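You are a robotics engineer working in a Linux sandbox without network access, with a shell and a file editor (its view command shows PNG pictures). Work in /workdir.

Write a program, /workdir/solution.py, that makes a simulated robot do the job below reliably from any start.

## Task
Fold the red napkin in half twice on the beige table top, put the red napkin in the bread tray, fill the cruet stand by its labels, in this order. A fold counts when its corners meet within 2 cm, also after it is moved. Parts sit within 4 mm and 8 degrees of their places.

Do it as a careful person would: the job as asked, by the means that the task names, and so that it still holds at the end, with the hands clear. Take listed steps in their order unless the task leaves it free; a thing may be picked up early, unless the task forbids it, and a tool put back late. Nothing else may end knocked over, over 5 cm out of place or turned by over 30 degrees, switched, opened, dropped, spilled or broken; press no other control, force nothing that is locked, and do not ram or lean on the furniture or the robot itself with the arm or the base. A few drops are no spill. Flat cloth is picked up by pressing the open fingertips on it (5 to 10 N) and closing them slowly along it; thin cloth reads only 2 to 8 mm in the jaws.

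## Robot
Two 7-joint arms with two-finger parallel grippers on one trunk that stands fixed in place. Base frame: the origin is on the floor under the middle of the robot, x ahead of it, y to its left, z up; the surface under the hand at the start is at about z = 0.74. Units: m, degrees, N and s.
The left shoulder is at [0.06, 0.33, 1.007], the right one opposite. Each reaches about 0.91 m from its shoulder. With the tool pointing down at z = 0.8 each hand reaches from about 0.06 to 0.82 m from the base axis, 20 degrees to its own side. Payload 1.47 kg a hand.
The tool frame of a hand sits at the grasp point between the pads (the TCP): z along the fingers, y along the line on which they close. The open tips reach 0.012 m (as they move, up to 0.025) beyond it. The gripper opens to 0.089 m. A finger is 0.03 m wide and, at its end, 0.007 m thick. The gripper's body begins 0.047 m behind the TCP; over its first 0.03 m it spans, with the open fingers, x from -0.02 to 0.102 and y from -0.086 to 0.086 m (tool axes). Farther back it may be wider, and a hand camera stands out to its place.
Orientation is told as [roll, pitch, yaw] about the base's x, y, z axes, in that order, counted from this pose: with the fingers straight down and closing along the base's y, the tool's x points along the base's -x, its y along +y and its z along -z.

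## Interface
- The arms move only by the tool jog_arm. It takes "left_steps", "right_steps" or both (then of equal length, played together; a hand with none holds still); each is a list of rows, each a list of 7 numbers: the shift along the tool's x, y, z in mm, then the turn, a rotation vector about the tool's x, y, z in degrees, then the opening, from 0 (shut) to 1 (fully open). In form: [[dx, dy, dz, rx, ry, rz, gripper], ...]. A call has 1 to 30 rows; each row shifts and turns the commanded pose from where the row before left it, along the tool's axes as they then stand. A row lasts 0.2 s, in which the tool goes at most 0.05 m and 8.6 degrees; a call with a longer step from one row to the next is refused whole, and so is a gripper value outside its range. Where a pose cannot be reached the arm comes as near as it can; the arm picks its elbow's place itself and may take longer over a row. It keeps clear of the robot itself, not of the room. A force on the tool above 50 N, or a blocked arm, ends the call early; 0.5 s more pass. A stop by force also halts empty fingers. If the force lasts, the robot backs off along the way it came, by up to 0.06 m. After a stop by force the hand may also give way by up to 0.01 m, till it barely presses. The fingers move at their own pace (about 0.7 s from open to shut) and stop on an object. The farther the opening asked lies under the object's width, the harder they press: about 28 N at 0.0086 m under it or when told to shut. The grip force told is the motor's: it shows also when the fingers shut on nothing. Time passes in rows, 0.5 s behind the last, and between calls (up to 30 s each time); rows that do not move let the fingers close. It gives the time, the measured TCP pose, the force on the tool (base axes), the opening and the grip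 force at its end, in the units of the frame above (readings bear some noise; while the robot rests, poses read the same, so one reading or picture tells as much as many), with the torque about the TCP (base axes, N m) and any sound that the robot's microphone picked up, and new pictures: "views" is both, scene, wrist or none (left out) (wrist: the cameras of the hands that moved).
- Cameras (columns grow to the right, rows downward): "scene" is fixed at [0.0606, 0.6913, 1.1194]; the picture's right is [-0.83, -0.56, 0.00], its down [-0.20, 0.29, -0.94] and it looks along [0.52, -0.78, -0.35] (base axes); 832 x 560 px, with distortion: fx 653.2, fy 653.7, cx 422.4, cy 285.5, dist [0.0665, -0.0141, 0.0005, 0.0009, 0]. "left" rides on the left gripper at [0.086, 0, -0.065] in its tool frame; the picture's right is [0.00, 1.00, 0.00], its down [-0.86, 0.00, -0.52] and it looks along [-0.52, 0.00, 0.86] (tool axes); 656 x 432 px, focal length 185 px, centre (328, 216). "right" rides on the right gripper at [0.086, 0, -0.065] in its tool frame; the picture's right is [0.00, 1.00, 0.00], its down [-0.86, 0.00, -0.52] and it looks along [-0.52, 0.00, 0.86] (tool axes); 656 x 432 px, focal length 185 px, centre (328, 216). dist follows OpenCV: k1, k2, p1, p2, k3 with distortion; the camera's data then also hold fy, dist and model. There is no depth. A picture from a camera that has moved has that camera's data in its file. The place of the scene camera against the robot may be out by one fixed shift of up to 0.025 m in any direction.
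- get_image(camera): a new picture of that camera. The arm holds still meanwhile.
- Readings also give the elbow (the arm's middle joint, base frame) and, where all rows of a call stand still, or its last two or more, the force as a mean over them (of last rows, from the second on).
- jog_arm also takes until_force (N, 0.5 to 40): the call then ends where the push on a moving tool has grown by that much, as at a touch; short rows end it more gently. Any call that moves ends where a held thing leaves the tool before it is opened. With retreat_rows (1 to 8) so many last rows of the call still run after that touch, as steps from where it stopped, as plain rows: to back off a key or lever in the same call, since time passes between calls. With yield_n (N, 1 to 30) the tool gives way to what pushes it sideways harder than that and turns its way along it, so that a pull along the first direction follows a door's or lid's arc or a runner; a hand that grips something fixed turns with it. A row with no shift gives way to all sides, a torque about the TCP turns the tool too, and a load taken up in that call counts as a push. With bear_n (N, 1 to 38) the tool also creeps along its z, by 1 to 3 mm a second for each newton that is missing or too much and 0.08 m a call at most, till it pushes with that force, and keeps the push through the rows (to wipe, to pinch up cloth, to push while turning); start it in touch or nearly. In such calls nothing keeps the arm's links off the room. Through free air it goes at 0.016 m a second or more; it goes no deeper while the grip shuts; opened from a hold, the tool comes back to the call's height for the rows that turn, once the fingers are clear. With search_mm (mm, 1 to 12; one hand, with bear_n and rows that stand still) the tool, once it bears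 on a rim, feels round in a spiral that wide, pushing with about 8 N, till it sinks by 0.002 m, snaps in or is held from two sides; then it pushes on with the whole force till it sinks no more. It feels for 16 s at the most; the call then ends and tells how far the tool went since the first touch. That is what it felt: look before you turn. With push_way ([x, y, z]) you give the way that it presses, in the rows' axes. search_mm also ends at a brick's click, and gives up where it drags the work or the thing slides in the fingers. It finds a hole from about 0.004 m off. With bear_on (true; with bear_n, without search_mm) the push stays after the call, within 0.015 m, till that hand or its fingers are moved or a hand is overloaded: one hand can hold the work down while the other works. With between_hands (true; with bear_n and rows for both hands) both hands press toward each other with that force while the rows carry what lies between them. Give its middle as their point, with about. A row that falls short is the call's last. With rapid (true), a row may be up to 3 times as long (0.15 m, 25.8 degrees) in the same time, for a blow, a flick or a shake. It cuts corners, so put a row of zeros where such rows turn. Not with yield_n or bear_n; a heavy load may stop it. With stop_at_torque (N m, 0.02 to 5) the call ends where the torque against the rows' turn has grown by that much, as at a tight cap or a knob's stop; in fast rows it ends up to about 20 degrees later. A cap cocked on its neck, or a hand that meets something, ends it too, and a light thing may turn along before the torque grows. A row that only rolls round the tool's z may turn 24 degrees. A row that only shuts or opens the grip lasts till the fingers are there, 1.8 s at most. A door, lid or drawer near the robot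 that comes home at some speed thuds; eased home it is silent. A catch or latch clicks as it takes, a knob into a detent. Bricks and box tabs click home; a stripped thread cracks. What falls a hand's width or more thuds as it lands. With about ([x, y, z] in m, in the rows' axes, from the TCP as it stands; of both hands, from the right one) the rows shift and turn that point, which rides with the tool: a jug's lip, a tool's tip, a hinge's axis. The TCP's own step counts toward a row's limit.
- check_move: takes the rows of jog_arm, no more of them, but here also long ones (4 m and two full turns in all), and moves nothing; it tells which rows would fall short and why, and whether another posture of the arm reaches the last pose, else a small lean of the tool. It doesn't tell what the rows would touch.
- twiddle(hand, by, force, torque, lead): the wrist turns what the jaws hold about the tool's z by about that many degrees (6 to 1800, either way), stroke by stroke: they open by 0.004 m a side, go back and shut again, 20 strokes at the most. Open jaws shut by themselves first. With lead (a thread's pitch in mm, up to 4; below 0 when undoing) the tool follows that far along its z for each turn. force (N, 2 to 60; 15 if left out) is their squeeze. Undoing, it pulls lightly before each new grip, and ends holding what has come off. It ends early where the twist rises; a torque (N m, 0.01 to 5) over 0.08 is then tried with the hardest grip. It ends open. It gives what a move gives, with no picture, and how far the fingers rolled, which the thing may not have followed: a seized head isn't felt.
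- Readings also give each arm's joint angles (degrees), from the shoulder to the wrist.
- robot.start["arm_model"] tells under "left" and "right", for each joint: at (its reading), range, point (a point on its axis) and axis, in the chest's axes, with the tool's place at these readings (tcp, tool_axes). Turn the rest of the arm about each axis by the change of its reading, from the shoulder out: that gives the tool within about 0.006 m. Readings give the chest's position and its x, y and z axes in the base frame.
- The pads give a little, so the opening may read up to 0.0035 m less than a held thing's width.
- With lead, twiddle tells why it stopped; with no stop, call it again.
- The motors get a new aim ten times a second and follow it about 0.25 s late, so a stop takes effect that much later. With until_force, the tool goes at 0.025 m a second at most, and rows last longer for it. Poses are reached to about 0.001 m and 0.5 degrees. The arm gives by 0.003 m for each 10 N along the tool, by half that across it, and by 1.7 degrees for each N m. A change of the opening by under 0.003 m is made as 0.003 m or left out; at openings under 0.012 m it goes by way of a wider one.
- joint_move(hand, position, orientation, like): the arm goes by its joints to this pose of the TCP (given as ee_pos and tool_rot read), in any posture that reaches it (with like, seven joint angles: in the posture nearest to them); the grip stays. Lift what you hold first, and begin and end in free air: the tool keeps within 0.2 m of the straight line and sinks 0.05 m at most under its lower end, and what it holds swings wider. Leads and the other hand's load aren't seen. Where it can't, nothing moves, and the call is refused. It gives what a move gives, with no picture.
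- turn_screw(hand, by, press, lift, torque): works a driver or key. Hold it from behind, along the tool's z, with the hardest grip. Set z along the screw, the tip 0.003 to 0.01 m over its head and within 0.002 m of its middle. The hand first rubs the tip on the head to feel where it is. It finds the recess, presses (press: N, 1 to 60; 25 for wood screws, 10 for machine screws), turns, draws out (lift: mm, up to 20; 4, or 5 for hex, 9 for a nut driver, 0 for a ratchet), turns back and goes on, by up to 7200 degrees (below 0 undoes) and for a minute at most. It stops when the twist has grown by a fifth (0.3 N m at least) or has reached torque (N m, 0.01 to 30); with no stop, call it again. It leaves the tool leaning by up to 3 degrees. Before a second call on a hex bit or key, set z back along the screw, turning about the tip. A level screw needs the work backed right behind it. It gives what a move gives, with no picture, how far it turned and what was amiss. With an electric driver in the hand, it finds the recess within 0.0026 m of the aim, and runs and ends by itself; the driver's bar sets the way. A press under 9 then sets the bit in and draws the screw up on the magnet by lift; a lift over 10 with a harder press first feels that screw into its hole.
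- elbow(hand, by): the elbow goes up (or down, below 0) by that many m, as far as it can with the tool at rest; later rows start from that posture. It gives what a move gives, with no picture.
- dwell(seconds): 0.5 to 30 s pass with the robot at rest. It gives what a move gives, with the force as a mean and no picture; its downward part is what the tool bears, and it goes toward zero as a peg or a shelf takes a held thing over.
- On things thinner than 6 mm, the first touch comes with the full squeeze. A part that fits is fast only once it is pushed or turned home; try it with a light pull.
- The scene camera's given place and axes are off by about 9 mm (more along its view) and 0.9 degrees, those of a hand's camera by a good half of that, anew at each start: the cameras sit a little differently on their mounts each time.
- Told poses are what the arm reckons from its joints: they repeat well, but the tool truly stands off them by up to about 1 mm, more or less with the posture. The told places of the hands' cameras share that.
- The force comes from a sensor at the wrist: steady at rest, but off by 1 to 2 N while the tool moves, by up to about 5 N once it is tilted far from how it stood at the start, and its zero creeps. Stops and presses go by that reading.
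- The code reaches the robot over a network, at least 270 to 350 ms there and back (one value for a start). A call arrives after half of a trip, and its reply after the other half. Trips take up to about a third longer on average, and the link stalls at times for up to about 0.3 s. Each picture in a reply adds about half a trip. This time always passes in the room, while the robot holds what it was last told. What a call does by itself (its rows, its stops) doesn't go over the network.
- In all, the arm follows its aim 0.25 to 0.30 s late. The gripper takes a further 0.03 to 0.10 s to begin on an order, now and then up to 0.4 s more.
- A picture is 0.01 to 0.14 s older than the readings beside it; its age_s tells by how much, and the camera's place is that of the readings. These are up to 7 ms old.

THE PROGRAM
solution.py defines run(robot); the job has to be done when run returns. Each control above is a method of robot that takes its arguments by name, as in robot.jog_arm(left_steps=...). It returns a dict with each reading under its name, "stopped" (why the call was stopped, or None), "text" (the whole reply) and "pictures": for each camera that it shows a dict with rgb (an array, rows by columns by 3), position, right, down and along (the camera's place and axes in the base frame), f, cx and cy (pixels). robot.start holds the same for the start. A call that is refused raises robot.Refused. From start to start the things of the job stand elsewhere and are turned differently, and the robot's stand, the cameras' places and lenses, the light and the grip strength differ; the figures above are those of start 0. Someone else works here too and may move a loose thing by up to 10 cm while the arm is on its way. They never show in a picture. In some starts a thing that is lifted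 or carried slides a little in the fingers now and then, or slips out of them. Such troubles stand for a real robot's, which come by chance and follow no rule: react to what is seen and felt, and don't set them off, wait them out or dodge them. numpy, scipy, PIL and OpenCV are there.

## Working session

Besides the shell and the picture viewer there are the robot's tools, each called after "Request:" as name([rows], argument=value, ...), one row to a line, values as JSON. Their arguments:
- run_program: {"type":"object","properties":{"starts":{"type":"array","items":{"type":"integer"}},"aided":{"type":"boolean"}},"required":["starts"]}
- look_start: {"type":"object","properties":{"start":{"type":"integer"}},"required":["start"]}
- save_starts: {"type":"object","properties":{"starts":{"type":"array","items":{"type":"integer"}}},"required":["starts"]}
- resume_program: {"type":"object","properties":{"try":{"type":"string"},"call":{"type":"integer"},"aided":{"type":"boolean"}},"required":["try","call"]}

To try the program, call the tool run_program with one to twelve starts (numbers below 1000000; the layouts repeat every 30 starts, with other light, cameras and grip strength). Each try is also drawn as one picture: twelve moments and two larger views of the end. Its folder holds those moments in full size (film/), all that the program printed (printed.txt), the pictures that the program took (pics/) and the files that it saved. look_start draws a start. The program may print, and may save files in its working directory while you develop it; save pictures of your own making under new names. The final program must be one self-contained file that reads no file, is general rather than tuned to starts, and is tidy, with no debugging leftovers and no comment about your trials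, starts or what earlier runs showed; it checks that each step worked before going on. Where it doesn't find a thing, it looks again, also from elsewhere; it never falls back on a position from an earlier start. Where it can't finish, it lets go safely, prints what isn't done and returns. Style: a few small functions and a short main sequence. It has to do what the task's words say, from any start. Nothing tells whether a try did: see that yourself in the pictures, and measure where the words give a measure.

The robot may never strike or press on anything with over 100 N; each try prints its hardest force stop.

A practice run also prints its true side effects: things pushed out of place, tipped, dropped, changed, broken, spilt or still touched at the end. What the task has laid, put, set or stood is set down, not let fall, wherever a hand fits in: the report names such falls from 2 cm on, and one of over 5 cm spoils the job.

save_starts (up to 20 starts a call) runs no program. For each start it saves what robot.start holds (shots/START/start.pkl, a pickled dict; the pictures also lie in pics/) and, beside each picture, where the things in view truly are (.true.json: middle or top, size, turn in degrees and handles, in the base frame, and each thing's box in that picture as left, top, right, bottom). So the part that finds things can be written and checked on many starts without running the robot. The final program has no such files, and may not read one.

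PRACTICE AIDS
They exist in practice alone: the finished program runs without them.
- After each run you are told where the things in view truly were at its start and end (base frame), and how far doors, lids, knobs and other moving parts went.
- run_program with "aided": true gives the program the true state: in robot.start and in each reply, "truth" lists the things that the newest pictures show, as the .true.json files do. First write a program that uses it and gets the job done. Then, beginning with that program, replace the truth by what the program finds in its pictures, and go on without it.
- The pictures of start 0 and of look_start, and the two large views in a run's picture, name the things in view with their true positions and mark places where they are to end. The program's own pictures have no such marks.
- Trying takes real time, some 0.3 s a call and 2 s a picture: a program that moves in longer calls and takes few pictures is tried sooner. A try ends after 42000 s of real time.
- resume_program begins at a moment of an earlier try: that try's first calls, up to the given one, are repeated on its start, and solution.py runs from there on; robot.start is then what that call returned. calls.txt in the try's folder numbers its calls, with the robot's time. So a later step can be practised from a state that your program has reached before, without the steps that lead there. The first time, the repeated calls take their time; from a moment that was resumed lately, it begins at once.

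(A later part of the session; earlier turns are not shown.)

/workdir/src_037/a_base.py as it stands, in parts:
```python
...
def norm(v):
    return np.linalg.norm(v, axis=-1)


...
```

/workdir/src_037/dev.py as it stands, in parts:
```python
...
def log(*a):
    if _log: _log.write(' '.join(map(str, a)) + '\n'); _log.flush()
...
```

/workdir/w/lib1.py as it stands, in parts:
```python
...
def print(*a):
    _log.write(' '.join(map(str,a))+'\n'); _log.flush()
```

```bash
cd /workdir && cat src/d_napkin.py src/e_cruets.py
```

```text
# ---------------------------------------------------------------- seeing the napkin

SIDE = 0.32


def spread_place(table):
    """Where the napkin is spread: on the table's near left quarter, and nearer its edge if the table is far off."""
    return table + (np.interp(table[0], (0.66, 0.71), (-0.175, -0.198)), 0.17)


def redness(view):
    return view.tones @ np.float32([1, -2, 1])


def cloth_box(views, table):
    """A list with the box round the napkin, if it is in sight."""
    try:
        centre, size, turn = cv2.minAreaRect(np.float32(Napkin(views, table + (-0.15, 0.05)).outline))
    except Failed:
        return []
    return [box(vec(centre, TABLE_Z), vec(size, 0.12) / 2, turn * UP)]


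class Napkin:
    """The napkin's outline where all views agree on it, anticlockwise with a point every 2 mm."""

    def __init__(self, views, middle, z=TABLE_Z + 0.002):
        cells = grid(*[np.arange(-0.3, 0.3, 0.001)] * 2) + middle
        points = np.c_[cells, np.full(len(cells), z)]
        seen = np.array([view.sees(points) for view in views])
        red = np.array([view.sample(redness(view), points) for view in views]) > 0.25
        mask = ((red | ~seen).all(0) & seen.any(0)).reshape(600, 600).astype(np.uint8)
        mask = cv2.morphologyEx(mask, cv2.MORPH_OPEN, np.ones((3, 3)))
        contours = cv2.findContours(mask, cv2.RETR_EXTERNAL, cv2.CHAIN_APPROX_NONE)[0]
        contour = max(contours, key=cv2.contourArea, default=np.zeros((1, 1, 2), np.int32))
        self.area = cv2.contourArea(contour) * 1e-6 / SIDE ** 2
        if self.area < 0.08:
            raise Failed("the napkin is not in sight")
        line = gaussian_filter1d(cells[0] + 0.001 * contour[:, 0, ::-1], 1.5, axis=0, mode="wrap")
        run = np.r_[0, np.cumsum(norm(np.diff(line, axis=0)))]
        self.outline = np.stack([np.interp(np.arange(0, run[-1], 0.002), run, part) for part in line.T], 1)

    def at(self, index):
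        return self.outline[index % len(self.outline)]

    def angles(self, span):
        """The inner angle at every point of the outline, measured over span points each way."""
        ahead, back = (np.roll(self.outline, shift, 0) - self.outline for shift in (-span, span))
        return (bearing(back) - bearing(ahead)) % 360

    def tips(self):
        angles = self.angles(12)
        return np.flatnonzero((angles == minimum_filter1d(angles, 31, mode="wrap")) & (angles < 135))

    def straight_run(self, tip, way):
        """For how many points the outline runs nearly straight on from a tip."""
        points = self.at(tip + way * np.arange(166)) - self.at(tip)
        bulge = np.tril(np.abs(left_of(unit(points)) @ points.T)).max(1)
        return int(np.argmax(np.r_[bulge > 0.004 + 0.03 * norm(points), True])) - 1

    def corner(self, way, among=True):
        """The outermost corner in a direction, where the two edges that lead to it cross."""
        index = np.where(among, self.outline @ way, -np.inf).argmax()
        lines = [(self.at(index + side * np.arange(4, 11)).mean(0), self.at(index + side * np.arange(11, 18)).mean(0))
                 for side in (-1, 1)]
        normals = np.array([left_of(unit(b - a)) for a, b in lines])
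        crossing = np.linalg.lstsq(normals, [n @ a for n, (a, b) in zip(normals, lines)])[0]
        return crossing if norm(crossing - self.at(index)) < 0.008 else self.at(index)

    def square_corner(self, way, among=True):
        """The apex of the right angle that fits best round the outermost tip in a direction, and its distance from the cloth."""
        near = self.at(np.where(among, self.outline @ way, -np.inf).argmax() + np.arange(-22, 23))
        axes = heading(bearing(way) + np.arange(-12, 13, 2)[:, None] + (-45, 45))
        depths = near @ axes.mT
        best = (depths.max(1, keepdims=True) - depths).min(2).mean(1).argmin()
        apex = depths[best].max(0) @ axes[best]
        return apex, norm(near - apex).min()

    def diagonals(self):
        """The directions of the four corners, anticlockwise from the near right one."""
        return heading(wrap(cv2.minAreaRect(np.float32(1000 * self.outline))[2], 0, 90) + vec(-135, -45, 45, 135))

    def corners(self):
        return np.array([self.corner(way) for way in self.diagonals()])

    def square(self):
        """Where the four corners belong, and how much of each is crumpled or tucked away."""
        return map(np.array, zip(*map(self.square_corner, self.diagonals())))

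    def crossings(self, point, way):
        """Where a line through the napkin crosses its outline."""
        off, along = np.abs((self.outline - point) @ left_of(way)), (self.outline - self.outline.mean(0)) @ way
        ends = self.outline[[np.where(side * along > 0, off, 1).argmin() for side in (-1, 1)]]
        return point + np.outer((ends - point) @ way, way)

    def flaws(self):
        """How much the right, far, left and near edges lack at their corners, in length, and in their neighbours' length."""
        apexes, missing = self.square()
        lengths = side_lengths(apexes)
        return (np.maximum(missing, np.roll(missing, -1)) + np.maximum(0.316 - lengths, 0)
                + np.maximum(0.311 - np.minimum(np.roll(lengths, 1), np.roll(lengths, -1)), 0))


def side_lengths(corners):
    return norm(np.roll(corners, -1, 0) - corners)


def overhang(view, point, way):
    """By how much the cloth on the table reaches beyond a point in this direction, within 2 cm."""
    offsets = grid(np.linspace(-0.015, 0.015, 7), np.linspace(-0.02, 0.02, 81))
    red = view.sample(redness(view), at_height(point + offsets @ [left_of(way), way], TABLE_Z + 0.002)) > 0.25
    return np.median(np.where(red, offsets[:, 1], -0.02).reshape(7, -1).max(1))


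def top_edge(view, corner, along, inward, z=TABLE_Z + 0.003):
    """How far inside a corner the top layer's edge runs, going by the innermost sharp line in the cloth."""
    insets, run = np.arange(-0.006, 0.058, 0.0004), np.arange(0, 0.03, 0.0006)
    offsets = insets[:, None] + np.linspace(-0.2, 0.2, 11)[:, None, None] * run
    points = corner + (0.016 + run[:, None]) * along + offsets[..., None] * inward
    shade = view.sample(np.log(view.rgb[..., 0] + 20), at_height(points, z)).mean(-1)
    sharp = np.abs(gaussian_filter1d(shade, 1.6) - gaussian_filter1d(shade, 3.2)).max(0)
    return max(insets[(sharp == maximum_filter1d(sharp, 11)) & (sharp > 0.01) & (insets < 0.053)], default=0)


def open_corner(view, napkin, ways, z):
    """The corners that show where the folded napkin's open sides, facing these ways, meet; the top layer's comes last."""
    tips = napkin.outline[(napkin.outline @ (ways + 0.35 * ways[::-1]).T).argmax(0)]
    outer = (tips @ ways.T).max(0) @ ways
    top = outer - sum(top_edge(view, outer, -along, -out, z) * out for out, along in (ways, ways[::-1]))
    return np.vstack([tips, top])


def lookouts(rig, middle):
    return {hand: arm.in_reach(vec(middle + (0, 0.1 * arm.sign), 1.03, 90 * arm.sign, 0, 0)) for hand, arm in rig.arms.items()}


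def gather(rig, middle):
    """Bring both hands, from wherever they are, over the napkin's place."""
    rig.travel_both(lookouts(rig, middle))


def look_at_napkin(rig, middle):
    """See the napkin from above with both hands; an elbow that has wandered is set square again."""
    poses = lookouts(rig, middle)
    rig.move({hand: dict(to=pose, opening=OPEN) for hand, pose in poses.items()})
    for hand in HANDS:
        if abs(rig.joints(hand)[2]) > 35:
            log('  ELBOW', hand, rig.joints(hand).round())
            rig.travel(hand, poses[hand])
    return Napkin([rig.look(hand) for hand in HANDS], middle)


# ---------------------------------------------------------------- the scene

class Scene:
    """Where things were last seen: the stand and the tray as (x, y, turn), the cruets by their feet."""

    def __init__(self, views, table):
        self.table, self.spread = table, spread_place(table)
        for reach in (0.03, 0.12):
            self.stand, stand_fit = find_stand(views, vec(table + (0.05, 0.03), 0), (reach, reach, 8))
            if stand_fit > 0.42:
                break
        self.tray, tray_fit = find_tray(views, vec(table + (-0.19, -0.15), 0), (0.1, 0.12, 45))
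        self.tray[2] = wrap(self.tray[2], 0, 90)
        self.rings = read_labels(views, self.stand)
        self.cruets = find_cruets(views, table, self.stand, self.rings, self.tray)
        self.cloth = cloth_box(views, table)
        self.sure = stand_fit > 0.35 and tray_fit > 0.4
        log('SCENE', self.stand, round(stand_fit, 2), self.tray, round(tray_fit, 2), list(map(int, self.rings.values()))); compare(self)

    def slot(self, name):
        return slots(self.stand)[self.rings[name]]

    def waiting(self):
        """The cruets that are not in their rings."""
        return [name for name in CRUETS if name not in self.cruets or norm(self.cruets[name] - self.slot(name)) > 0.02]

    def obstacles(self, *but):
        things = {name: box(foot, (0.004, 0.004, CRUETS[name] - 0.01), rounding=0.013) for name, foot in self.cruets.items()}
        things["rings"] = box(vec(self.stand[:2], TABLE_Z), (0.022, 0.122, RING_TOP), (0, 0, self.stand[2]))
        things["plate"] = box(slots(self.stand, -0.009, 0)[2], (0.034, 0.128, 0.004), (0, 0, self.stand[2]))
        things["tray"] = tray_box(self.tray)
        return furniture(self.table) + [thing for name, thing in things.items() if name not in but]


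def find_bearings(rig):
    """Calibrate both hands' cameras and find the table."""
    first = {hand: rig.robot.start["pictures"][hand] for hand in HANDS}
    for y in (0.22, 0.3, 0.14):
        rig.travel("left", vec(0.4, y, 1.1, 90, 0, 0))
        rig.mounts["left"] = calibrate([first["left"], rig.picture("left")], rig.pose("left")[:3], rig.tool("left"))
        table, fit = find_table(rig.look("left"))
        log('TABLE', table, round(fit, 2), TRUTH.get('beige table top', {}).get('top'))
        if fit > 0.45:
            break
    else:
        raise Failed("the table is not in sight")
    rig.table = table
    rig.travel("right", vec(rig.table + (-0.07, 0), 1.0, -90, 0, 0))
    rig.mounts["right"] = calibrate([first["right"], rig.picture("right")], rig.pose("right")[:3], rig.tool("right"))


def survey(rig):
    """Look the table over with both hands, and again from elsewhere if something is not found."""
    views = []
    rig.robot.tag = f'survey{rig.robot.calls}'
    for x, stations in ((-0.07, [(0.25, 0), (0.12, -0.1), (0, -0.19)]), (-0.17, [(0.05, -0.15), (0.25, 0.03)])):
        for station in stations:
            poses = {hand: arm.in_reach(vec(rig.table + (x, y), 1.0, 90 * arm.sign, 0, 0))
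                     for (hand, arm), y in zip(rig.arms.items(), station)}
            if not views:
                rig.travel_both(poses)
            rig.move({hand: dict(to=poses[hand], opening=OPEN) for hand in HANDS})
            views += [rig.look(hand).balance(rig.table) for hand in HANDS]
        scene = Scene(views, rig.table)
        if scene.sure and len(scene.cruets) == len(CRUETS):
            break
    if not scene.sure:
        raise Failed("the cruet stand or the bread tray is not in sight")
    return scene


# ---------------------------------------------------------------- moving cruets

GRIP_HEIGHT, LOOK_Z, TRAVEL_Z, WIDE, LOOSE = 0.047, 0.87, 0.93, 0.046, 0.040
Carry = namedtuple("Carry", "merit name hand tilt posture pick_spin place_spin")


def hold_pose(foot, spin, tilt):
    """Hand poses that hold an upright cruet with its foot at this point."""
    spin = np.asarray(spin)[..., None]
    pose = np.concatenate([foot + 0 * spin, spin, tilt * heading(spin[..., 0])], -1)
    pose[..., :3] += GRIP_HEIGHT * UP - 0.008 * tool_axes(pose)[..., 2]
    return pose


def holds_at(arm, foot, tilt, opening, boxes):
    """Spins for holding a cruet there, and by spin and elbow swing their merits and the postures above."""
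    offsets, swings = np.arange(-135, 136, 15), [0] if arm.sign > 0 else [0, -20, -40]
    spins, (offset, swing) = bearing(foot[:2] - arm.shoulder[:2]) + offsets, grid(offsets, swings).T
    poses = hold_pose(foot, spins.repeat(len(swings)), tilt)
    (low, low_ok), (high, high_ok) = (arm.inverse(poses + rise * np.eye(6)[2], swing) for rise in (0, TRAVEL_Z - poses[0, 2]))
    room = arm.clearance(np.linspace(low, high, 4).reshape(-1, 7), opening, boxes).reshape(4, -1).min(0)
    merit = np.minimum(room, 0.015) - 1e-4 * abs(tilt) - 1e-5 * np.abs(offset) - 3e-5 * np.abs(swing)
    return spins, np.where(low_ok & high_ok, merit, -1).reshape(len(spins), -1), high.reshape(len(spins), -1, 7)


def plan_carry(rig, scene, name, source, target):
    """The roomiest way for one hand to take a cruet from source to target."""
    plans, boxes = [Carry(-1, name, *[None] * 5)], scene.obstacles(name, "rings", "plate")
    for (hand, arm), tilt in itertools.product(rig.arms.items(), (0, 15, 28, 40)):
        if norm(np.array([source, target])[:, :2] - arm.shoulder[:2]).max() < 0.73 + 0.004 * tilt and max(plan.merit for plan in plans) < 0.014 - 1e-4 * tilt:
            pick_spins, pick, postures = holds_at(arm, source, tilt, WIDE, boxes)
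            place_spins, place, _ = holds_at(arm, target, tilt, LOOSE, boxes)
            turn = np.abs(pick_spins[:, None] - place_spins)[..., None]
            merits = (0.9 * np.minimum(pick[:, None], place) + 0.1 * np.maximum(pick[:, None], place)
                      - 1e-5 * turn - 5e-4 * np.maximum(turn * tilt / 40 - 70, 0))
            i, j, swing = np.unravel_index(merits.argmax(), merits.shape)
            plans.append(Carry(merits.max(), name, hand, tilt, postures[i, swing], pick_spins[i], place_spins[j]))
    return max(plans, key=lambda plan: plan.merit)


def plan_parking(rig, scene, name, near, suits):
    """A plan and a target for moving a cruet to a free place that suits, as near to a point as may be."""
    spots = at_height(scene.table + grid(np.arange(-0.335, 0.09, 0.02), np.arange(-0.32, 0.33, 0.02)), TABLE_Z)
    spots = spots[suits(spots)]
    liking = np.minimum(distance_to(spots + 0.015 * UP, scene.obstacles(name) + scene.cloth), 0.055) - 0.04 * norm(spots - near)
    options = []
    while len(options) < 6 and not any(plan.merit > 0.005 for plan, _ in options):
        spot = spots[liking.argmax()]
        options.append((plan_carry(rig, scene, name, scene.cruets[name], spot), spot))
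        liking[norm(spots - spot) < 0.05] = -1
    return max(options, key=lambda option: option[0].merit)


def low_way(arm, scene, plan, source, target, spins):
    """Hand poses that carry a cruet from source to target, round or just over what stands between."""
    share, lifts = np.linspace(0, 1, 14)[:, None], vec(0.016, 0.042, 0.055, 0.085, 0.115)
    bends = at_height(grid(*[np.arange(-0.6, 0.61, 0.15)] * 2), 0)[:, None]
    tracks = source + share * (target - source) + share * (1 - share) * bends
    feet = tracks + lifts[:, None, None, None] * UP
    poses = hold_pose(feet, np.linspace(*spins, 14) + 0 * feet[..., 0], plan.tilt)
    boxes = scene.obstacles(plan.name) + scene.cloth
    room = np.minimum(room_for(*hand_balls(poses[..., :3], tool_axes(poses), 0.032), boxes),
                      room_for(feet[..., None, :] + np.outer((0.01, 0.04), UP), 0.019, boxes))
    level = maximum_filter1d(np.argmax((room > 0.006) | (lifts == lifts[-1])[:, None, None], 0), 3)
    off_table = (np.abs(tracks - vec(scene.table, TABLE_Z)) > (0.35, 0.34, 1)).any((1, 2))
    cost = (norm(np.diff(tracks, axis=1)) * (0.02 + lifts[level[:, 1:]])).sum(1) + off_table
    ways = [poses[level[k], k, range(14)] for k in np.argsort(cost)[:20]] + [poses[-1, len(bends) // 2]]
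    for way in ways:
        joints, reached = arm.inverse(way, plan.posture[2])
        if reached.all() and arm.clearance(joints, 0.032, furniture(scene.table)).min() > 0:
            break
    log('  way', (way[:, 2] - TABLE_Z - GRIP_HEIGHT).round(2))
    return way


def holding(rig, hand):
    return 0.026 < rig.width(hand) < 0.036


def pick_up(rig, scene, plan):
    """Take a close look at a cruet and grip it; returns its foot, or None if it is not there."""
    hand, foot = plan.hand, scene.cruets[plan.name]
    rig.go_to(hand, plan.posture)
    rig.move({hand: dict(to=hold_pose(foot, plan.pick_spin, plan.tilt), z=LOOK_Z, opening=OPEN)})
    rig.robot.tag = plan.name + '-low'
    view = rig.look(hand)
    place, fit = search(lambda places: cap_fit(view, at_height(places, foot[2]), CRUETS[plan.name]),
                        foot[:2], (0.01, 0.01), vec(0.002, 0.002))
    log('  low', round(fit, 2), err(plan.name, place))
    if fit < 0.7:
        return None
    foot = at_height(place, foot[2])
    pose = hold_pose(foot, plan.pick_spin, plan.tilt)
    if (rig.move({hand: [dict(to=pose[:2], opening=WIDE, rows=2), dict(z=foot[2] + CRUETS[plan.name] + 0.02, rows=2)]})
            or rig.move({hand: dict(to=pose)}, until_force=4)):
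        return None
    rig.move({hand: dict(opening=0)})
    return foot if holding(rig, hand) else None


def set_down(rig, hand, pose, in_ring):
    """Lower the held cruet until it stands; where it lands on the ring's rim, lift it and try again close by."""
    if rig.pose(hand)[2] > pose[2] + 0.055:
        rig.move({hand: dict(to=pose, by=(0, 0, 0.05))}, step=0.02)
    for shift in [vec(0, 0), *0.0025 * heading(np.arange(0, 360, 60)), *0.0045 * heading(np.arange(0, 360, 45))]:
        rig.move({hand: [dict(to=pose[:2] + shift), dict(z=pose[2] - 0.008)]}, until_force=3, step=0.004)
        gap = rig.pose(hand)[2] - pose[2]
        log('  down dz', shift, round(gap, 4), rig.width(hand))
        if not (in_ring and holding(rig, hand) and 0.0145 < gap < 0.0215):
            break
        rig.move({hand: dict(by=(0, 0, 0.006))})
    return holding(rig, hand) and gap < (0.0145 if in_ring else 0.04)


def look_at_stand(rig, scene, hand):
    """Find the stand anew from close by, with the hand that is to fill it."""
    rig.travel(hand, vec(scene.stand[:2] + (-0.1, 0.04 * rig.arms[hand].sign), 0.9, 0, 12, 0))
    rig.robot.tag = 'stand'
    stand, fit = find_stand([rig.look(hand)], scene.stand, (0.015, 0.015, 6))
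    log('  stand', stand, round(fit, 2), err('stand', stand[:2] - 0.009 * heading(stand[2])))
    seated = [name for name in CRUETS if name not in scene.waiting()]
    scene.stand = stand
    scene.cruets.update({name: scene.slot(name) for name in seated})
    return fit > 0.3


def move_cruet(rig, scene, plan, spot=None):
    """Carry a cruet to a spot on the table, or else into its ring; tells whether it stands there now."""
    log('MOVE', plan.name, plan.hand, plan.tilt, round(plan.merit, 3), 'spins', round(plan.pick_spin), round(plan.place_spin), spot, 't', rig.reading['time'])
    hand, done = plan.hand, False
    rig.rest(other_hand(hand))
    if spot is None and not look_at_stand(rig, scene, hand):
        return False
    target = scene.slot(plan.name) if spot is None else spot
    if (source := pick_up(rig, scene, plan)) is not None:
        way = low_way(rig.arms[hand], scene, plan, source, target, (plan.pick_spin, plan.place_spin))
        if not rig.move({hand: [dict(to=pose) for pose in way]}, step=0.03):
            done = set_down(rig, hand, hold_pose(target, plan.place_spin, plan.tilt), spot is None)
        if not done and holding(rig, hand):
            put_back(rig, scene, plan, source)
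    rig.move({hand: dict(opening=max(LOOSE, rig.width(hand)))})
    rig.move({hand: [dict(z=LOOK_Z + 0.01, rows=4), dict(z=TRAVEL_Z, opening=OPEN)]})
    scene.cruets[plan.name] = target
    peek(rig, plan.name + '-done', hand); log('  END', done, err(plan.name, target))
    return done


def put_back(rig, scene, plan, source):
    """Return the held cruet to where it came from."""
    pose = hold_pose(source, plan.pick_spin, plan.tilt)
    log('  PUT BACK')
    here = rig.pose(plan.hand)
    way = hold_pose(np.linspace(at_height(here, TABLE_Z), source, 8) + 0.12 * UP, np.linspace(here[3], pose[3], 8), plan.tilt)
    rig.move({plan.hand: [dict(to=stop) for stop in way]}, step=0.03)
    set_down(rig, plan.hand, pose, source[2] > TABLE_Z + 0.002)


def out_of_the_way(scene, name, feet):
    """Whether a cruet there leaves room for working the napkin."""
    zone = box(vec(scene.table + (-0.17, 0.16), TABLE_Z), (0.2, 0.2, 1))
    return distance_to(feet, [zone]) > (0.03 if CRUETS[name] == SHORT else 0.08)


def make_room(rig, scene):
    """Set aside the cruets that stand where the napkin is to be folded."""
    for _ in range(8):
        options = [plan_parking(rig, scene, name, foot, lambda spots: out_of_the_way(scene, name, spots + (-0.003, 0.025, 0)))
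                   for name, foot in scene.cruets.items() if not out_of_the_way(scene, name, foot)]
        plan, spot = max(options, key=lambda option: option[0].merit, default=(None, None))
        if plan is None or plan.merit < -0.004:
            break
        if not move_cruet(rig, scene, plan, spot):
            scene = survey(rig)
    return scene


def next_carry(rig, scene, relayed):
    """The next cruet to move, the short ones first; one that no hand can bring to its ring goes to a spot in front."""
    options, front = [], vec(scene.stand[:2] - (0.15, 0), TABLE_Z)
    for name in sorted((name for name in scene.waiting() if name in scene.cruets), key=CRUETS.get):
        options.append((plan_carry(rig, scene, name, scene.cruets[name], scene.slot(name)), None))
        if options[-1][0].merit < 0 and name not in relayed:
            options.append(plan_parking(rig, scene, name, front, lambda spots: spots[:, 0] < scene.stand[0] - 0.08))
        if options[-1][0].merit > 0:
            break
    plan, spot = max(options, key=lambda option: option[0].merit, default=(None, None))
    if plan is None or plan.merit < -0.025:
        raise Failed("out of sight or reach: " + ", ".join(scene.waiting()))
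    return plan, spot


def fill_stand(rig):
    """Put each cruet in the ring with its label, and check the stand with a last survey."""
    scene, relayed, setbacks = survey(rig), [], 0
    while scene.waiting():
        if setbacks > 6:
            raise Failed("not in the stand: " + ", ".join(scene.waiting()))
        plan, spot = next_carry(rig, scene, relayed)
        done = move_cruet(rig, scene, plan, spot)
        if done and spot is not None:
            relayed.append(plan.name)
        if not done or not scene.waiting():
            scene, setbacks = survey(rig), setbacks + 1
```

```bash
cd /workdir && cat w/m6.py; grep -h "^ST" runs/037_start832/log.txt | cut -c1-150 | tail -n 22; grep -h "^ST" runs/037_start839/log.txt | cut -c1-150 | tail -n 22
```

```text
import sys,glob,re,numpy as np
np.set_printoptions(linewidth=200)
def cs(l): return np.array(eval(l[l.index('[['):l.index(']]')+2]))
f=lambda a:' '.join('%3d'%x for x in a)
skip=sys.argv[2].split(',') if len(sys.argv)>2 else []
for d in sorted(glob.glob(f'runs/{sys.argv[1]}_*')):
    L=open(d+'/log.txt').read().split('\n'); g=''; ir=''
    for i,l in enumerate(L):
        if l.startswith('targets'): tg=l.split('span')[1].split()[0]+'/'+l.split()[-1]
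        if l.startswith('F2 start'): print(d[-3:],tg,l[9:].replace('np.',''))
        if 'abort' in l or 'HELD' in l: print(d[-3:],l.strip())
        if l.startswith('MID'): print('   MID',l.split()[1],[m.split()[-1] for m in L[i:i+12] if m[:1]=='#' and 'pinched' in m][:2],*[m for m in L[i:i+14] if m.startswith('LOPS')])
        if l.startswith('GAP'): g='seen '+l.split()[1]
        if l.startswith('  IRON'): ir=''.join(h[0] for h in l.split()[1:]) or '-'
        if l.startswith('ST '):
            c=cs(l); t=l.split()[1]; top=l.split('top')[1].split()[0]
            if t in skip or t in('pre','mid','slid','tgrip'): ir=g=''; continue
            if t in('f1','iron1'): print('   %-6s far %s near %s top %s'%(t,f((c[0]-c[1])[:2]),f((c[3]-c[2])[:2]*[-1,1]),top),ir)
            elif 'hang' in t: print('   %-6s%3s z'%(t,l.split()[2]),f(c[:,2]-c[:,2].min()),'| s',f(c[:,1]-c[:,1].max()),'| splay',f(c[:,0]-c[:,0].min()))
            else: print('   %-6s%3s o'%(t,l.split()[2]),f(c[:,0]-c[:,0].max()),'| s',f(c[:,1]-c[:,1].max()),'| top',top,ir,g)
            ir=g=''
ST iron1 336 [[766.0, 177.0, 743.0], [764.0, 177.0, 742.0], [430.0, 189.0, 741.0], [437.0, 188.0, 742.0]] top 10 Q [[430.0, 189.0, 741.0], [425.0, 26.
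ST pre 336 [[760.0, 200.0, 743.0], [758.0, 200.0, 742.0], [424.0, 203.0, 741.0], [431.0, 201.0, 742.0]] top 10 Q [[424.0, 203.0, 741.0], [424.0, 39.0,
ST mid 295 [[735.0, 198.0, 745.0], [734.0, 198.0, 744.0], [440.0, 193.0, 741.0], [453.0, 192.0, 743.0]] top 58 Q [[440.0, 193.0, 741.0], [454.0, 31.0,
ST hang 36 [[683.0, 311.0, 768.0], [685.0, 308.0, 765.0], [653.0, 316.0, 761.0], [651.0, 315.0, 776.0]] top 194 Q [[648.0, 315.0, 803.0], [657.0, 159.
ST thang 36 [[684.0, 311.0, 768.0], [686.0, 308.0, 765.0], [654.0, 316.0, 761.0], [652.0, 315.0, 776.0]] top 194 Q [[648.0, 315.0, 803.0], [657.0, 159
ST layA 32 [[566.0, 318.0, 744.0], [567.0, 316.0, 745.0], [557.0, 325.0, 741.0], [538.0, 329.0, 741.0]] top 24 Q [[404.0, 321.0, 747.0], [413.0, 152.0
ST free 32 [[566.0, 320.0, 743.0], [567.0, 318.0, 743.0], [556.0, 327.0, 741.0], [537.0, 330.0, 741.0]] top 26 Q [[403.0, 321.0, 743.0], [402.0, 158.0
ST ironA 34 [[638.0, 320.0, 743.0], [639.0, 319.0, 743.0], [627.0, 329.0, 741.0], [608.0, 332.0, 741.0]] top 24 Q [[475.0, 320.0, 741.0], [475.0, 157.
ST ironA 33 [[711.0, 322.0, 743.0], [712.0, 321.0, 743.0], [700.0, 330.0, 742.0], [681.0, 333.0, 741.0]] top 23 Q [[549.0, 319.0, 741.0], [550.0, 155.
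ST seen 33 [[711.0, 322.0, 743.0], [712.0, 321.0, 743.0], [700.0, 330.0, 742.0], [681.0, 333.0, 741.0]] top 23 Q [[549.0, 319.0, 741.0], [550.0, 155.0
ST ironB 34 [[714.0, 329.0, 742.0], [715.0, 328.0, 742.0], [703.0, 337.0, 741.0], [684.0, 341.0, 741.0]] top 23 Q [[550.0, 328.0, 741.0], [550.0, 163.
ST ironB 34 [[716.0, 334.0, 742.0], [717.0, 333.0, 742.0], [705.0, 343.0, 741.0], [686.0, 346.0, 741.0]] top 24 Q [[552.0, 335.0, 741.0], [551.0, 170.
ST seen 34 [[716.0, 334.0, 742.0], [717.0, 333.0, 742.0], [705.0, 343.0, 741.0], [686.0, 346.0, 741.0]] top 24 Q [[552.0, 335.0, 741.0], [551.0, 170.0
ST slid 34 [[345.0, -394.0, 743.0], [346.0, -396.0, 743.0], [334.0, -386.0, 741.0], [315.0, -382.0, 741.0]] top 25 Q [[345.0, -394.0, 743.0], [180.0, 
ST tgrip 33 [[351.0, -397.0, 744.0], [355.0, -394.0, 744.0], [343.0, -383.0, 741.0], [324.0, -381.0, 741.0]] top 31 Q [[355.0, -394.0, 744.0], [189.0,
ST laid 26 [[40.0, -392.0, 748.0], [49.0, -400.0, 755.0], [45.0, -386.0, 746.0], [32.0, -383.0, 745.0]] top 44 Q [[45.0, -386.0, 746.0], [-112.0, -409
ST tray 26 [[38.0, -393.0, 748.0], [47.0, -399.0, 755.0], [43.0, -385.0, 747.0], [30.0, -382.0, 745.0]] top 30 Q [[43.0, -385.0, 747.0], [-123.0, -403
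ST tA2 26 [[38.0, -393.0, 748.0], [47.0, -399.0, 755.0], [43.0, -385.0, 747.0], [30.0, -382.0, 745.0]] top 30 Q [[43.0, -385.0, 747.0], [-123.0, -403.
ST tA1 25 [[37.0, -394.0, 748.0], [46.0, -401.0, 755.0], [42.0, -387.0, 747.0], [30.0, -384.0, 745.0]] top 30 Q [[42.0, -387.0, 747.0], [-124.0, -404.
ST tB1 24 [[10.0, -355.0, 755.0], [18.0, -351.0, 765.0], [17.0, -351.0, 749.0], [5.0, -352.0, 745.0]] top 37 Q [[18.0, -351.0, 765.0], [-150.0, -380.0
ST tA3 23 [[10.0, -355.0, 754.0], [21.0, -351.0, 761.0], [18.0, -351.0, 745.0], [5.0, -352.0, 744.0]] top 35 Q [[21.0, -351.0, 761.0], [-147.0, -382.0
ST tray 23 [[10.0, -355.0, 754.0], [21.0, -351.0, 761.0], [18.0, -351.0, 745.0], [5.0, -352.0, 744.0]] top 35 Q [[21.0, -351.0, 761.0], [-147.0, -382.
ST seen 56 [[479.0, 207.0, 750.0], [478.0, 215.0, 751.0], [464.0, 232.0, 741.0], [424.0, 205.0, 741.0]] top 26 Q [[334.0, 151.0, 742.0], [464.0, 232.0
ST f1 329 [[601.0, 86.0, 746.0], [596.0, 88.0, 741.0], [271.0, 86.0, 741.0], [273.0, 87.0, 743.0]] top 24 Q [[272.0, -67.0, 746.0], [273.0, 87.0, 743.
ST pre 329 [[600.0, 90.0, 746.0], [596.0, 93.0, 741.0], [271.0, 88.0, 741.0], [272.0, 89.0, 743.0]] top 24 Q [[273.0, -64.0, 746.0], [272.0, 89.0, 743
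ST mid 269 [[574.0, 88.0, 746.0], [574.0, 88.0, 741.0], [305.0, 99.0, 741.0], [311.0, 100.0, 743.0]] top 63 Q [[293.0, -52.0, 747.0], [305.0, 99.0, 74
ST hang 43 [[620.0, 98.0, 771.0], [613.0, 100.0, 765.0], [599.0, 112.0, 771.0], [578.0, 103.0, 779.0]] top 197 Q [[609.0, -66.0, 919.0], [578.0, 103.0
ST layA 29 [[507.0, 98.0, 748.0], [506.0, 98.0, 741.0], [497.0, 112.0, 741.0], [482.0, 110.0, 741.0]] top 29 Q [[353.0, -66.0, 750.0], [354.0, 100.0, 
ST free 29 [[509.0, 97.0, 748.0], [507.0, 98.0, 741.0], [499.0, 111.0, 741.0], [484.0, 110.0, 741.0]] top 23 Q [[345.0, -64.0, 748.0], [347.0, 103.0, 
ST ironA 29 [[582.0, 98.0, 747.0], [581.0, 99.0, 741.0], [572.0, 112.0, 741.0], [556.0, 111.0, 741.0]] top 17 Q [[418.0, -64.0, 746.0], [420.0, 104.0,
ST ironA 31 [[657.0, 98.0, 748.0], [656.0, 98.0, 741.0], [641.0, 111.0, 741.0], [629.0, 111.0, 745.0]] top 17 Q [[493.0, -64.0, 747.0], [496.0, 103.0,
ST seen 31 [[657.0, 98.0, 748.0], [656.0, 98.0, 741.0], [641.0, 111.0, 741.0], [629.0, 111.0, 745.0]] top 17 Q [[493.0, -64.0, 747.0], [496.0, 103.0, 
ST ironB 31 [[657.0, 98.0, 748.0], [656.0, 98.0, 741.0], [641.0, 111.0, 741.0], [629.0, 111.0, 745.0]] top 17 Q [[493.0, -64.0, 747.0], [496.0, 103.0,
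ST ironB 31 [[657.0, 98.0, 748.0], [656.0, 98.0, 741.0], [641.0, 111.0, 741.0], [629.0, 111.0, 745.0]] top 17 Q [[493.0, -64.0, 747.0], [496.0, 103.0,
ST seen 31 [[657.0, 98.0, 748.0], [656.0, 98.0, 741.0], [641.0, 111.0, 741.0], [629.0, 111.0, 745.0]] top 17 Q [[493.0, -64.0, 747.0], [496.0, 103.0, 
ST slid 31 [[213.0, 407.0, 748.0], [212.0, 408.0, 741.0], [200.0, 421.0, 741.0], [187.0, 423.0, 743.0]] top 17 Q [[202.0, 247.0, 746.0], [41.0, 253.0,
ST tgrip 30 [[214.0, 402.0, 748.0], [213.0, 403.0, 741.0], [203.0, 417.0, 741.0], [190.0, 419.0, 743.0]] top 33 Q [[193.0, 242.0, 741.0], [57.0, 283.0
ST laid 16 [[-92.0, 425.0, 755.0], [-92.0, 426.0, 747.0], [-97.0, 436.0, 745.0], [-103.0, 432.0, 745.0]] top 46 Q [[-217.0, 269.0, 759.0], [-237.0, 40
ST tray 18 [[-86.0, 426.0, 754.0], [-87.0, 426.0, 747.0], [-94.0, 437.0, 745.0], [-100.0, 433.0, 745.0]] top 32 Q [[-231.0, 260.0, 752.0], [-249.0, 40
ST tA2 17 [[-85.0, 428.0, 753.0], [-87.0, 428.0, 745.0], [-91.0, 439.0, 745.0], [-99.0, 435.0, 745.0]] top 29 Q [[-231.0, 257.0, 750.0], [-248.0, 407.
ST tA1 17 [[-85.0, 428.0, 753.0], [-87.0, 428.0, 745.0], [-91.0, 439.0, 745.0], [-99.0, 435.0, 745.0]] top 29 Q [[-231.0, 257.0, 750.0], [-248.0, 407.
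ST tB1 28 [[-103.0, 447.0, 772.0], [-100.0, 447.0, 757.0], [-99.0, 447.0, 748.0], [-108.0, 448.0, 744.0]] top 32 Q [[-220.0, 263.0, 750.0], [-259.0, 4
ST tA3 28 [[-103.0, 447.0, 772.0], [-100.0, 447.0, 757.0], [-99.0, 447.0, 748.0], [-108.0, 448.0, 744.0]] top 32 Q [[-220.0, 263.0, 750.0], [-259.0, 4
ST tray 28 [[-103.0, 447.0, 772.0], [-100.0, 447.0, 757.0], [-99.0, 447.0, 748.0], [-108.0, 448.0, 744.0]] top 32 Q [[-220.0, 263.0, 750.0], [-259.0, 
```

```bash
cd /workdir && cat > w/a1.py <<'E'
import sys,glob,re,numpy as np
np.set_printoptions(linewidth=220,suppress=True,precision=0)
def arrs(l): return [np.array(eval(m)) for m in re.findall(r'\[\[.*?\]\]',l)]
f=lambda a:' '.join('%3d'%x for x in a)
for d in sorted(glob.glob('runs/037_*')):
    L=open(d+'/log.txt').read().split('\n')
    for i,l in enumerate(L):
        if not l.startswith('MID'): continue
        poses=eval(l[l.index('{'):]); hem=l.split()[1]; oth='left' if hem=='right' else 'right'
        pre=next(m for m in L[i:] if m.startswith('ST pre')); c,Q=arrs(pre)
        ends=arrs(l)[0]; hw=(ends[1]-ends[0])/np.linalg.norm(ends[1]-ends[0]); al=np.array([hw[1],-hw[0]]); al*=np.sign(al[0]); W=np.array([al,hw])
        H=1000*W@poses[hem][:2]; C=1000*W@poses[oth][:2]
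        q=Q[np.argsort(Q[:,1])[:2]]; q=q[np.argsort(-q[:,0])]
        nxt=[]
        for m in L[i+1:]:
            if m.startswith('MID') or m.startswith('ROUND'): break
            nxt.append(m)
        lop=[m for m in nxt if m.startswith('LOPS')]
        if not lop: continue
        g=lambda t:arrs(next(m for m in nxt if m.startswith('ST '+t)))[0]
        h=g('hang'); a=g('layA'); md=g('mid')
        t=[m for m in nxt if m[:1]=='#'][0].split()[:2]
        print(d[-3:],hem[0],t,'hemoff T,B',f([H[0]-(c[0,0]+c[3,0])/2,H[0]-(c[1,0]+c[2,0])/2]),'creaseoff',f([C[0]-q[:,0].mean()]),'len T B Q',f([c[0,0]-c[3,0],c[1,0]-c[2,0],q[0,0]-q[1,0]]),'slope T B Q',f([c[0,1]-c[3,1],c[1,1]-c[2,1],q[0,1]-q[1,1]]),'|',lop[0][9:].ljust(8),'hz',f(h[:,2]-h[:,2].min()),'hs',f([h[2:,1].mean()-h[:2,1].mean()]),'o',f(a[:,0]-a[:,0].max()),'s',f(a[:,1]-a[:,1].max()))
E
python3 w/a1.py; cat w/mid.py | head -90; ls runs | cut -c1-3 | uniq -c | tail -n 9
```

```text
810 l ['#139', 't354.5'] hemoff T,B   4  -6 creaseoff   0 len T B Q 323 308 332 slope T B Q  -3   4   4 | 25 -15   hz  11   0  10   5 hs -16 o  -5   0 -11 -14 s  -1   0 -31  -6
810 l ['#301', 't744.0'] hemoff T,B   0  -2 creaseoff   0 len T B Q 324 327 328 slope T B Q   5  -8   7 | 7 -12    hz   8   2   0   7 hs  -2 o  -7   0  -2  -9 s   0 -15 -16  -9
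811 l ['#153', 't379.7'] hemoff T,B  -1  -1 creaseoff   0 len T B Q 306 328 333 slope T B Q   5   0   2 | -3 2     hz  26   0   0  40 hs   9 o   0  -7 -16 -20 s  -6 -101 -78   0
811 l ['#352', 't897.1'] hemoff T,B   9  -6 creaseoff  -2 len T B Q 319 324 328 slope T B Q   7  -1  11 | 1 -1     hz  31   0   3   5 hs  -8 o -23   0  -1 -13 s   0  -8 -22 -12
811 r ['#499', 't1261.3'] hemoff T,B  -2   1 creaseoff   0 len T B Q 324 329 336 slope T B Q  -4   0  -5 | -6 4     hz   6   0   2  26 hs   9 o  -2   0  -9 -39 s  -9 -11  -9   0
812 r ['#159', 't408.1'] hemoff T,B   4   3 creaseoff   4 len T B Q 323 318 338 slope T B Q  -6  -6  -3 | 5 16     hz   7   5   0   2 hs  16 o  -2  -2   0  -6 s -18 -18   0  -1
815 l ['#96', 't236.3'] hemoff T,B  -1   1 creaseoff   6 len T B Q 328 323 335 slope T B Q -11 -14  -7 | -7 4     hz   4   0   2   7 hs   1 o  -2   0  -7 -17 s  -3   0  -6  -5
815 r ['#335', 't871.1'] hemoff T,B   0  -1 creaseoff   0 len T B Q 328 329 337 slope T B Q   0  -2   2 | -10 1    hz   9   0   5   5 hs  -4 o  -3   0 -14 -21 s  -4   0  -5  -6
815 r ['#503', 't1297.3'] hemoff T,B   1   0 creaseoff  -1 len T B Q 305 295 312 slope T B Q  10  -5   0 | -3 -10   hz  18  15   0  10 hs -18 o  -9  -7   0 -12 s   0  -8 -26 -22
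821 r ['#94', 't217.0'] hemoff T,B   6  -6 creaseoff  -4 len T B Q 323 316 327 slope T B Q   9   5  15 | 4 -7     hz  19   0   4   9 hs -13 o -13   0 -15 -18 s   0  -4 -31   0
821 r ['#222', 't525.0'] hemoff T,B   0   2 creaseoff   5 len T B Q 326 324 330 slope T B Q  -4  -2  -8 | 1 1      hz  10   0   0   8 hs   0 o  -3   0  -1 -20 s  -3   0  -6   0
821 l ['#380', 't937.2'] hemoff T,B   0   1 creaseoff   0 len T B Q 323 327 337 slope T B Q  -6 -12  -4 | 12 -9    hz  21   0   2  47 hs -80 o  -8   0  -7 -50 s -32 -65 -235   0
823 r ['#216', 't517.9'] hemoff T,B   6   0 creaseoff   5 len T B Q 325 325 338 slope T B Q  -4   3  -2 | 2 -6     hz  15   0   2   6 hs  -6 o  -7   0  -5 -12 s  -6   0  -9  -2
825 r ['#105', 't250.8'] hemoff T,B  -1   0 creaseoff   0 len T B Q 333 325 337 slope T B Q  -8  -1  -1 | 8 -2     hz  12   0   1   6 hs  -3 o   0   0  -2 -18 s -13  -5 -10   0
825 l ['#285', 't701.6'] hemoff T,B  -4   0 creaseoff  -2 len T B Q 329 328 335 slope T B Q  -4  -5  -3 | 0 5      hz   6   1   0  17 hs  12 o   0   0  -1 -32 s -16 -20  -7   0
827 r ['#125', 't279.2'] hemoff T,B   3   4 creaseoff   8 len T B Q 333 329 333 slope T B Q -24 -14  -7 | 3 22     hz   4   0   1   4 hs  26 o   0   0  -1 -16 s -28 -12  -5   0
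827 l ['#262', 't611.5'] hemoff T,B   1   3 creaseoff   3 len T B Q 332 328 336 slope T B Q  -5  -1   2 | -1 -4    hz   2   0   0  11 hs   2 o   0  -1  -7 -34 s -10  -9  -8   0
827 l ['#468', 't1144.9'] hemoff T,B   5   9 creaseoff  -8 len T B Q 322 318 333 slope T B Q  13   4  22 | 14 -26   hz   6   3   0  10 hs -15 o   0 -15  -9 -26 s   0 -17 -18 -15
832 l ['#178', 't461.0'] hemoff T,B  -2   9 creaseoff   8 len T B Q 331 321 334 slope T B Q -28 -14 -15 | 7 30     hz   5  15   0  14 hs  30 o   0 -13 -12 -29 s -30 -26  -7   0
832 l ['#282', 't727.9'] hemoff T,B   2   2 creaseoff   1 len T B Q 321 326 336 slope T B Q -12 -10  -9 | -12 24   hz   9   6   0  16 hs  36 o   0 -11 -11 -27 s -37 -33   0 -18
832 l ['#423', 't1064.7'] hemoff T,B   0   4 creaseoff   7 len T B Q 335 331 335 slope T B Q -11  -7  -7 | 5 8      hz  28   0   1  32 hs  -5 o -32   0 -94 -66 s -28 -100 -131   0
832 l ['#539', 't1357.1'] hemoff T,B  -2   1 creaseoff   0 len T B Q 329 334 338 slope T B Q  -1  -3  -3 | 6 -7     hz   7   4   0  15 hs   6 o  -1   0 -10 -29 s -11 -13  -4   0
836 l ['#108', 't253.9'] hemoff T,B  -6  -2 creaseoff  -2 len T B Q 327 331 333 slope T B Q  -5  -7   3 | 7 -2     hz   4   0   6   7 hs   4 o   0  -2 -11 -19 s  -7 -10   0  -2
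839 r ['#263', 't683.1'] hemoff T,B  -1   4 creaseoff   0 len T B Q 324 304 293 slope T B Q   1  -7   4 | 22 11    hz   3   3   0  30 hs  17 o   0  -6 -11 -52 s -35 -22   0  -2
839 r ['#358', 't915.9'] hemoff T,B   0   1 creaseoff  -2 len T B Q 328 325 330 slope T B Q   1   5  -9 | -10 16   hz   6   0   6  14 hs   8 o   0  -1 -10 -25 s -14 -14   0  -2
LANDING = [(0.19, 0.14, 2), (0.14, 0.125, 2), (0.085, 0.085, 3), (0.015, 0.02, 5), (0, 0.006, 2)]; SECOND_FOLD_AT = (-0.245, 0.155)
def hem_gaps(view, middle, hem_way):
    """By how much the upper hem of the doubled napkin falls short of the lower one, at its near and its far end."""
    napkin, along = Napkin([view], middle), heading(wrap(bearing(hem_way) + 90, 0, 180))
    return vec([top_edge(view, napkin.corner(hem_way + 0.5 * end), -end, -hem_way) for end in (-along, along)])


def lopsided(view, middle, along, hem_way):
    """By how much the near half of a napkin held at its middle outreaches the far half, along the hem and across it."""
    offsets = grid(np.arange(-0.18, 0.18, 0.001), np.arange(0, 0.13, 0.001))
    points = at_height(middle + offsets @ [along, hem_way], TABLE_Z + 0.003)
    red = view.sample(cv2.erode(redness(view), np.ones((2, 2))), points) > 0.25
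    near, far = offsets[np.where(red[:, None], offsets @ [[-0.5, 0.5], [1, 1]], -1).argmax(0)]
    return vec(-near[0] - far[0], near[1] - far[1])


def middle_line(napkin, hem_way):
    """Both ends of the line that halves the doubled napkin, square to its hem; the end at the hem comes last."""
    along, middle = heading(wrap(bearing(hem_way) + 90, 0, 180)), napkin.outline.mean(0)
    near, far = (napkin.crossings(middle + end * along, hem_way)[1] for end in (-0.11, 0.11))
    along = unit(far - near)
    hem_way = left_of(along) * np.sign(left_of(along) @ hem_way)
    hem = (napkin.outline - near)[(napkin.outline - near) @ hem_way > -0.04] @ along
    return napkin.crossings(near + ((hem.min() + hem.max()) / 2 + 0.001) * along, hem_way)


def lay_back(rig, poses, along):
    """Set down a napkin that was pinched up along its middle, and stroke it flat both ways."""
    rig.move({hand: dict(z=pose[2] + 0.004) for hand, pose in poses.items()})
    let_go(rig, poses, along, 0.075)
    if touch_down(rig, poses, 0.004):
        let_go(rig, poses, -along, 0.075)


def pinch_middle(rig, scene, hem_way, slack):
    """Pinch up both layers of the doubled napkin along their middle; returns the holds and their line.

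    Returns None if the corners of the first fold do not meet, or if no pinch halves both layers evenly.
    """
    hem_hand = HANDS[int(hem_way[1] < 0)]
    leans, aim = ((-13, 8), vec(-0.002, 0.002)) if hem_hand == "left" else ((-3, 13), vec(0.0025, -0.0025))
    for _ in range(3):
        napkin = look_at_napkin(rig, scene.spread)
        if not 0.43 < napkin.area < 0.58:
            return None
        ends = middle_line(napkin, hem_way)
        hem_way = unit(ends[1] - ends[0])
        poses, line, holds = edge_holds(rig, ends, 0, bearing(hem_way) % 180, 0.019, leans)
        rig.move({hand: [dict(to=pose, by=(0, 0, 0.08)), dict(by=(0, 0, -0.04))] for hand, pose in poses.items()})
        rig.robot.tag = 'hover'
        view, along = rig.look(hem_hand), heading(line - 90)
        log('HEMGAPS', hem_gaps(view, ends.mean(0), hem_way)); nap('hover')
        if hem_gaps(view, ends.mean(0), hem_way).max() > 0.018 * slack:
            return None
        ends[1] += np.clip(overhang(view, ends[1], hem_way), -0.008, 0.008) * hem_way
        poses, line, holds = edge_holds(rig, ends + np.outer(aim, along), 0, line, 0.019, leans)
        log('MID', hem_hand, ends.round(4).tolist(), {h: p.round(4).tolist() for h, p in poses.items()})
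        if pinch(rig, poses, STILL, 10, (hem_hand, 0.0021 / slack, 0.005)):
            rig.move({hand: dict(by=(0, 0, 0.025)) for hand in holds})
            middle = np.mean([pose[:2] for pose in poses.values()], 0)
            rig.robot.tag = 'mid'
            longer, wider = lopsided(rig.look(hem_hand), middle, along, hem_way) - (0.004, 0.002)
            log('LOPSIDED', round(1000 * longer), round(1000 * wider)); peek(rig, 'mid'); nap('mid')
            if np.hypot(longer, wider) < 0.017 * slack:
                return holds, line
            lay_back(rig, poses, along)
            aim -= 0.175 * vec(longer + wider, longer)
    return None


def second_mid(rig, scene, holds, line):
    """Lift the doubled napkin, held along its middle, so that its halves hang together, and lay them down.

    Returns the place of the fold and the way that the open end faces.
    """
    along, end = heading(line - 90), scene.table + SECOND_FOLD_AT
    hoist(rig, holds, (line, line), end + 0.21 * along, PINCH_Z + 0.17)
    carry(rig, holds, [(end + ahead * along, PINCH_Z + height, line, rows) for ahead, height, rows in LANDING])
    peek(rig, 'layA', 'left')
    let_go(rig, holds, opening=0.03)
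    return end, along


     12 029
     12 030
     12 031
     12 032
     12 033
      1 034
     12 035
     12 036
     12 037
```

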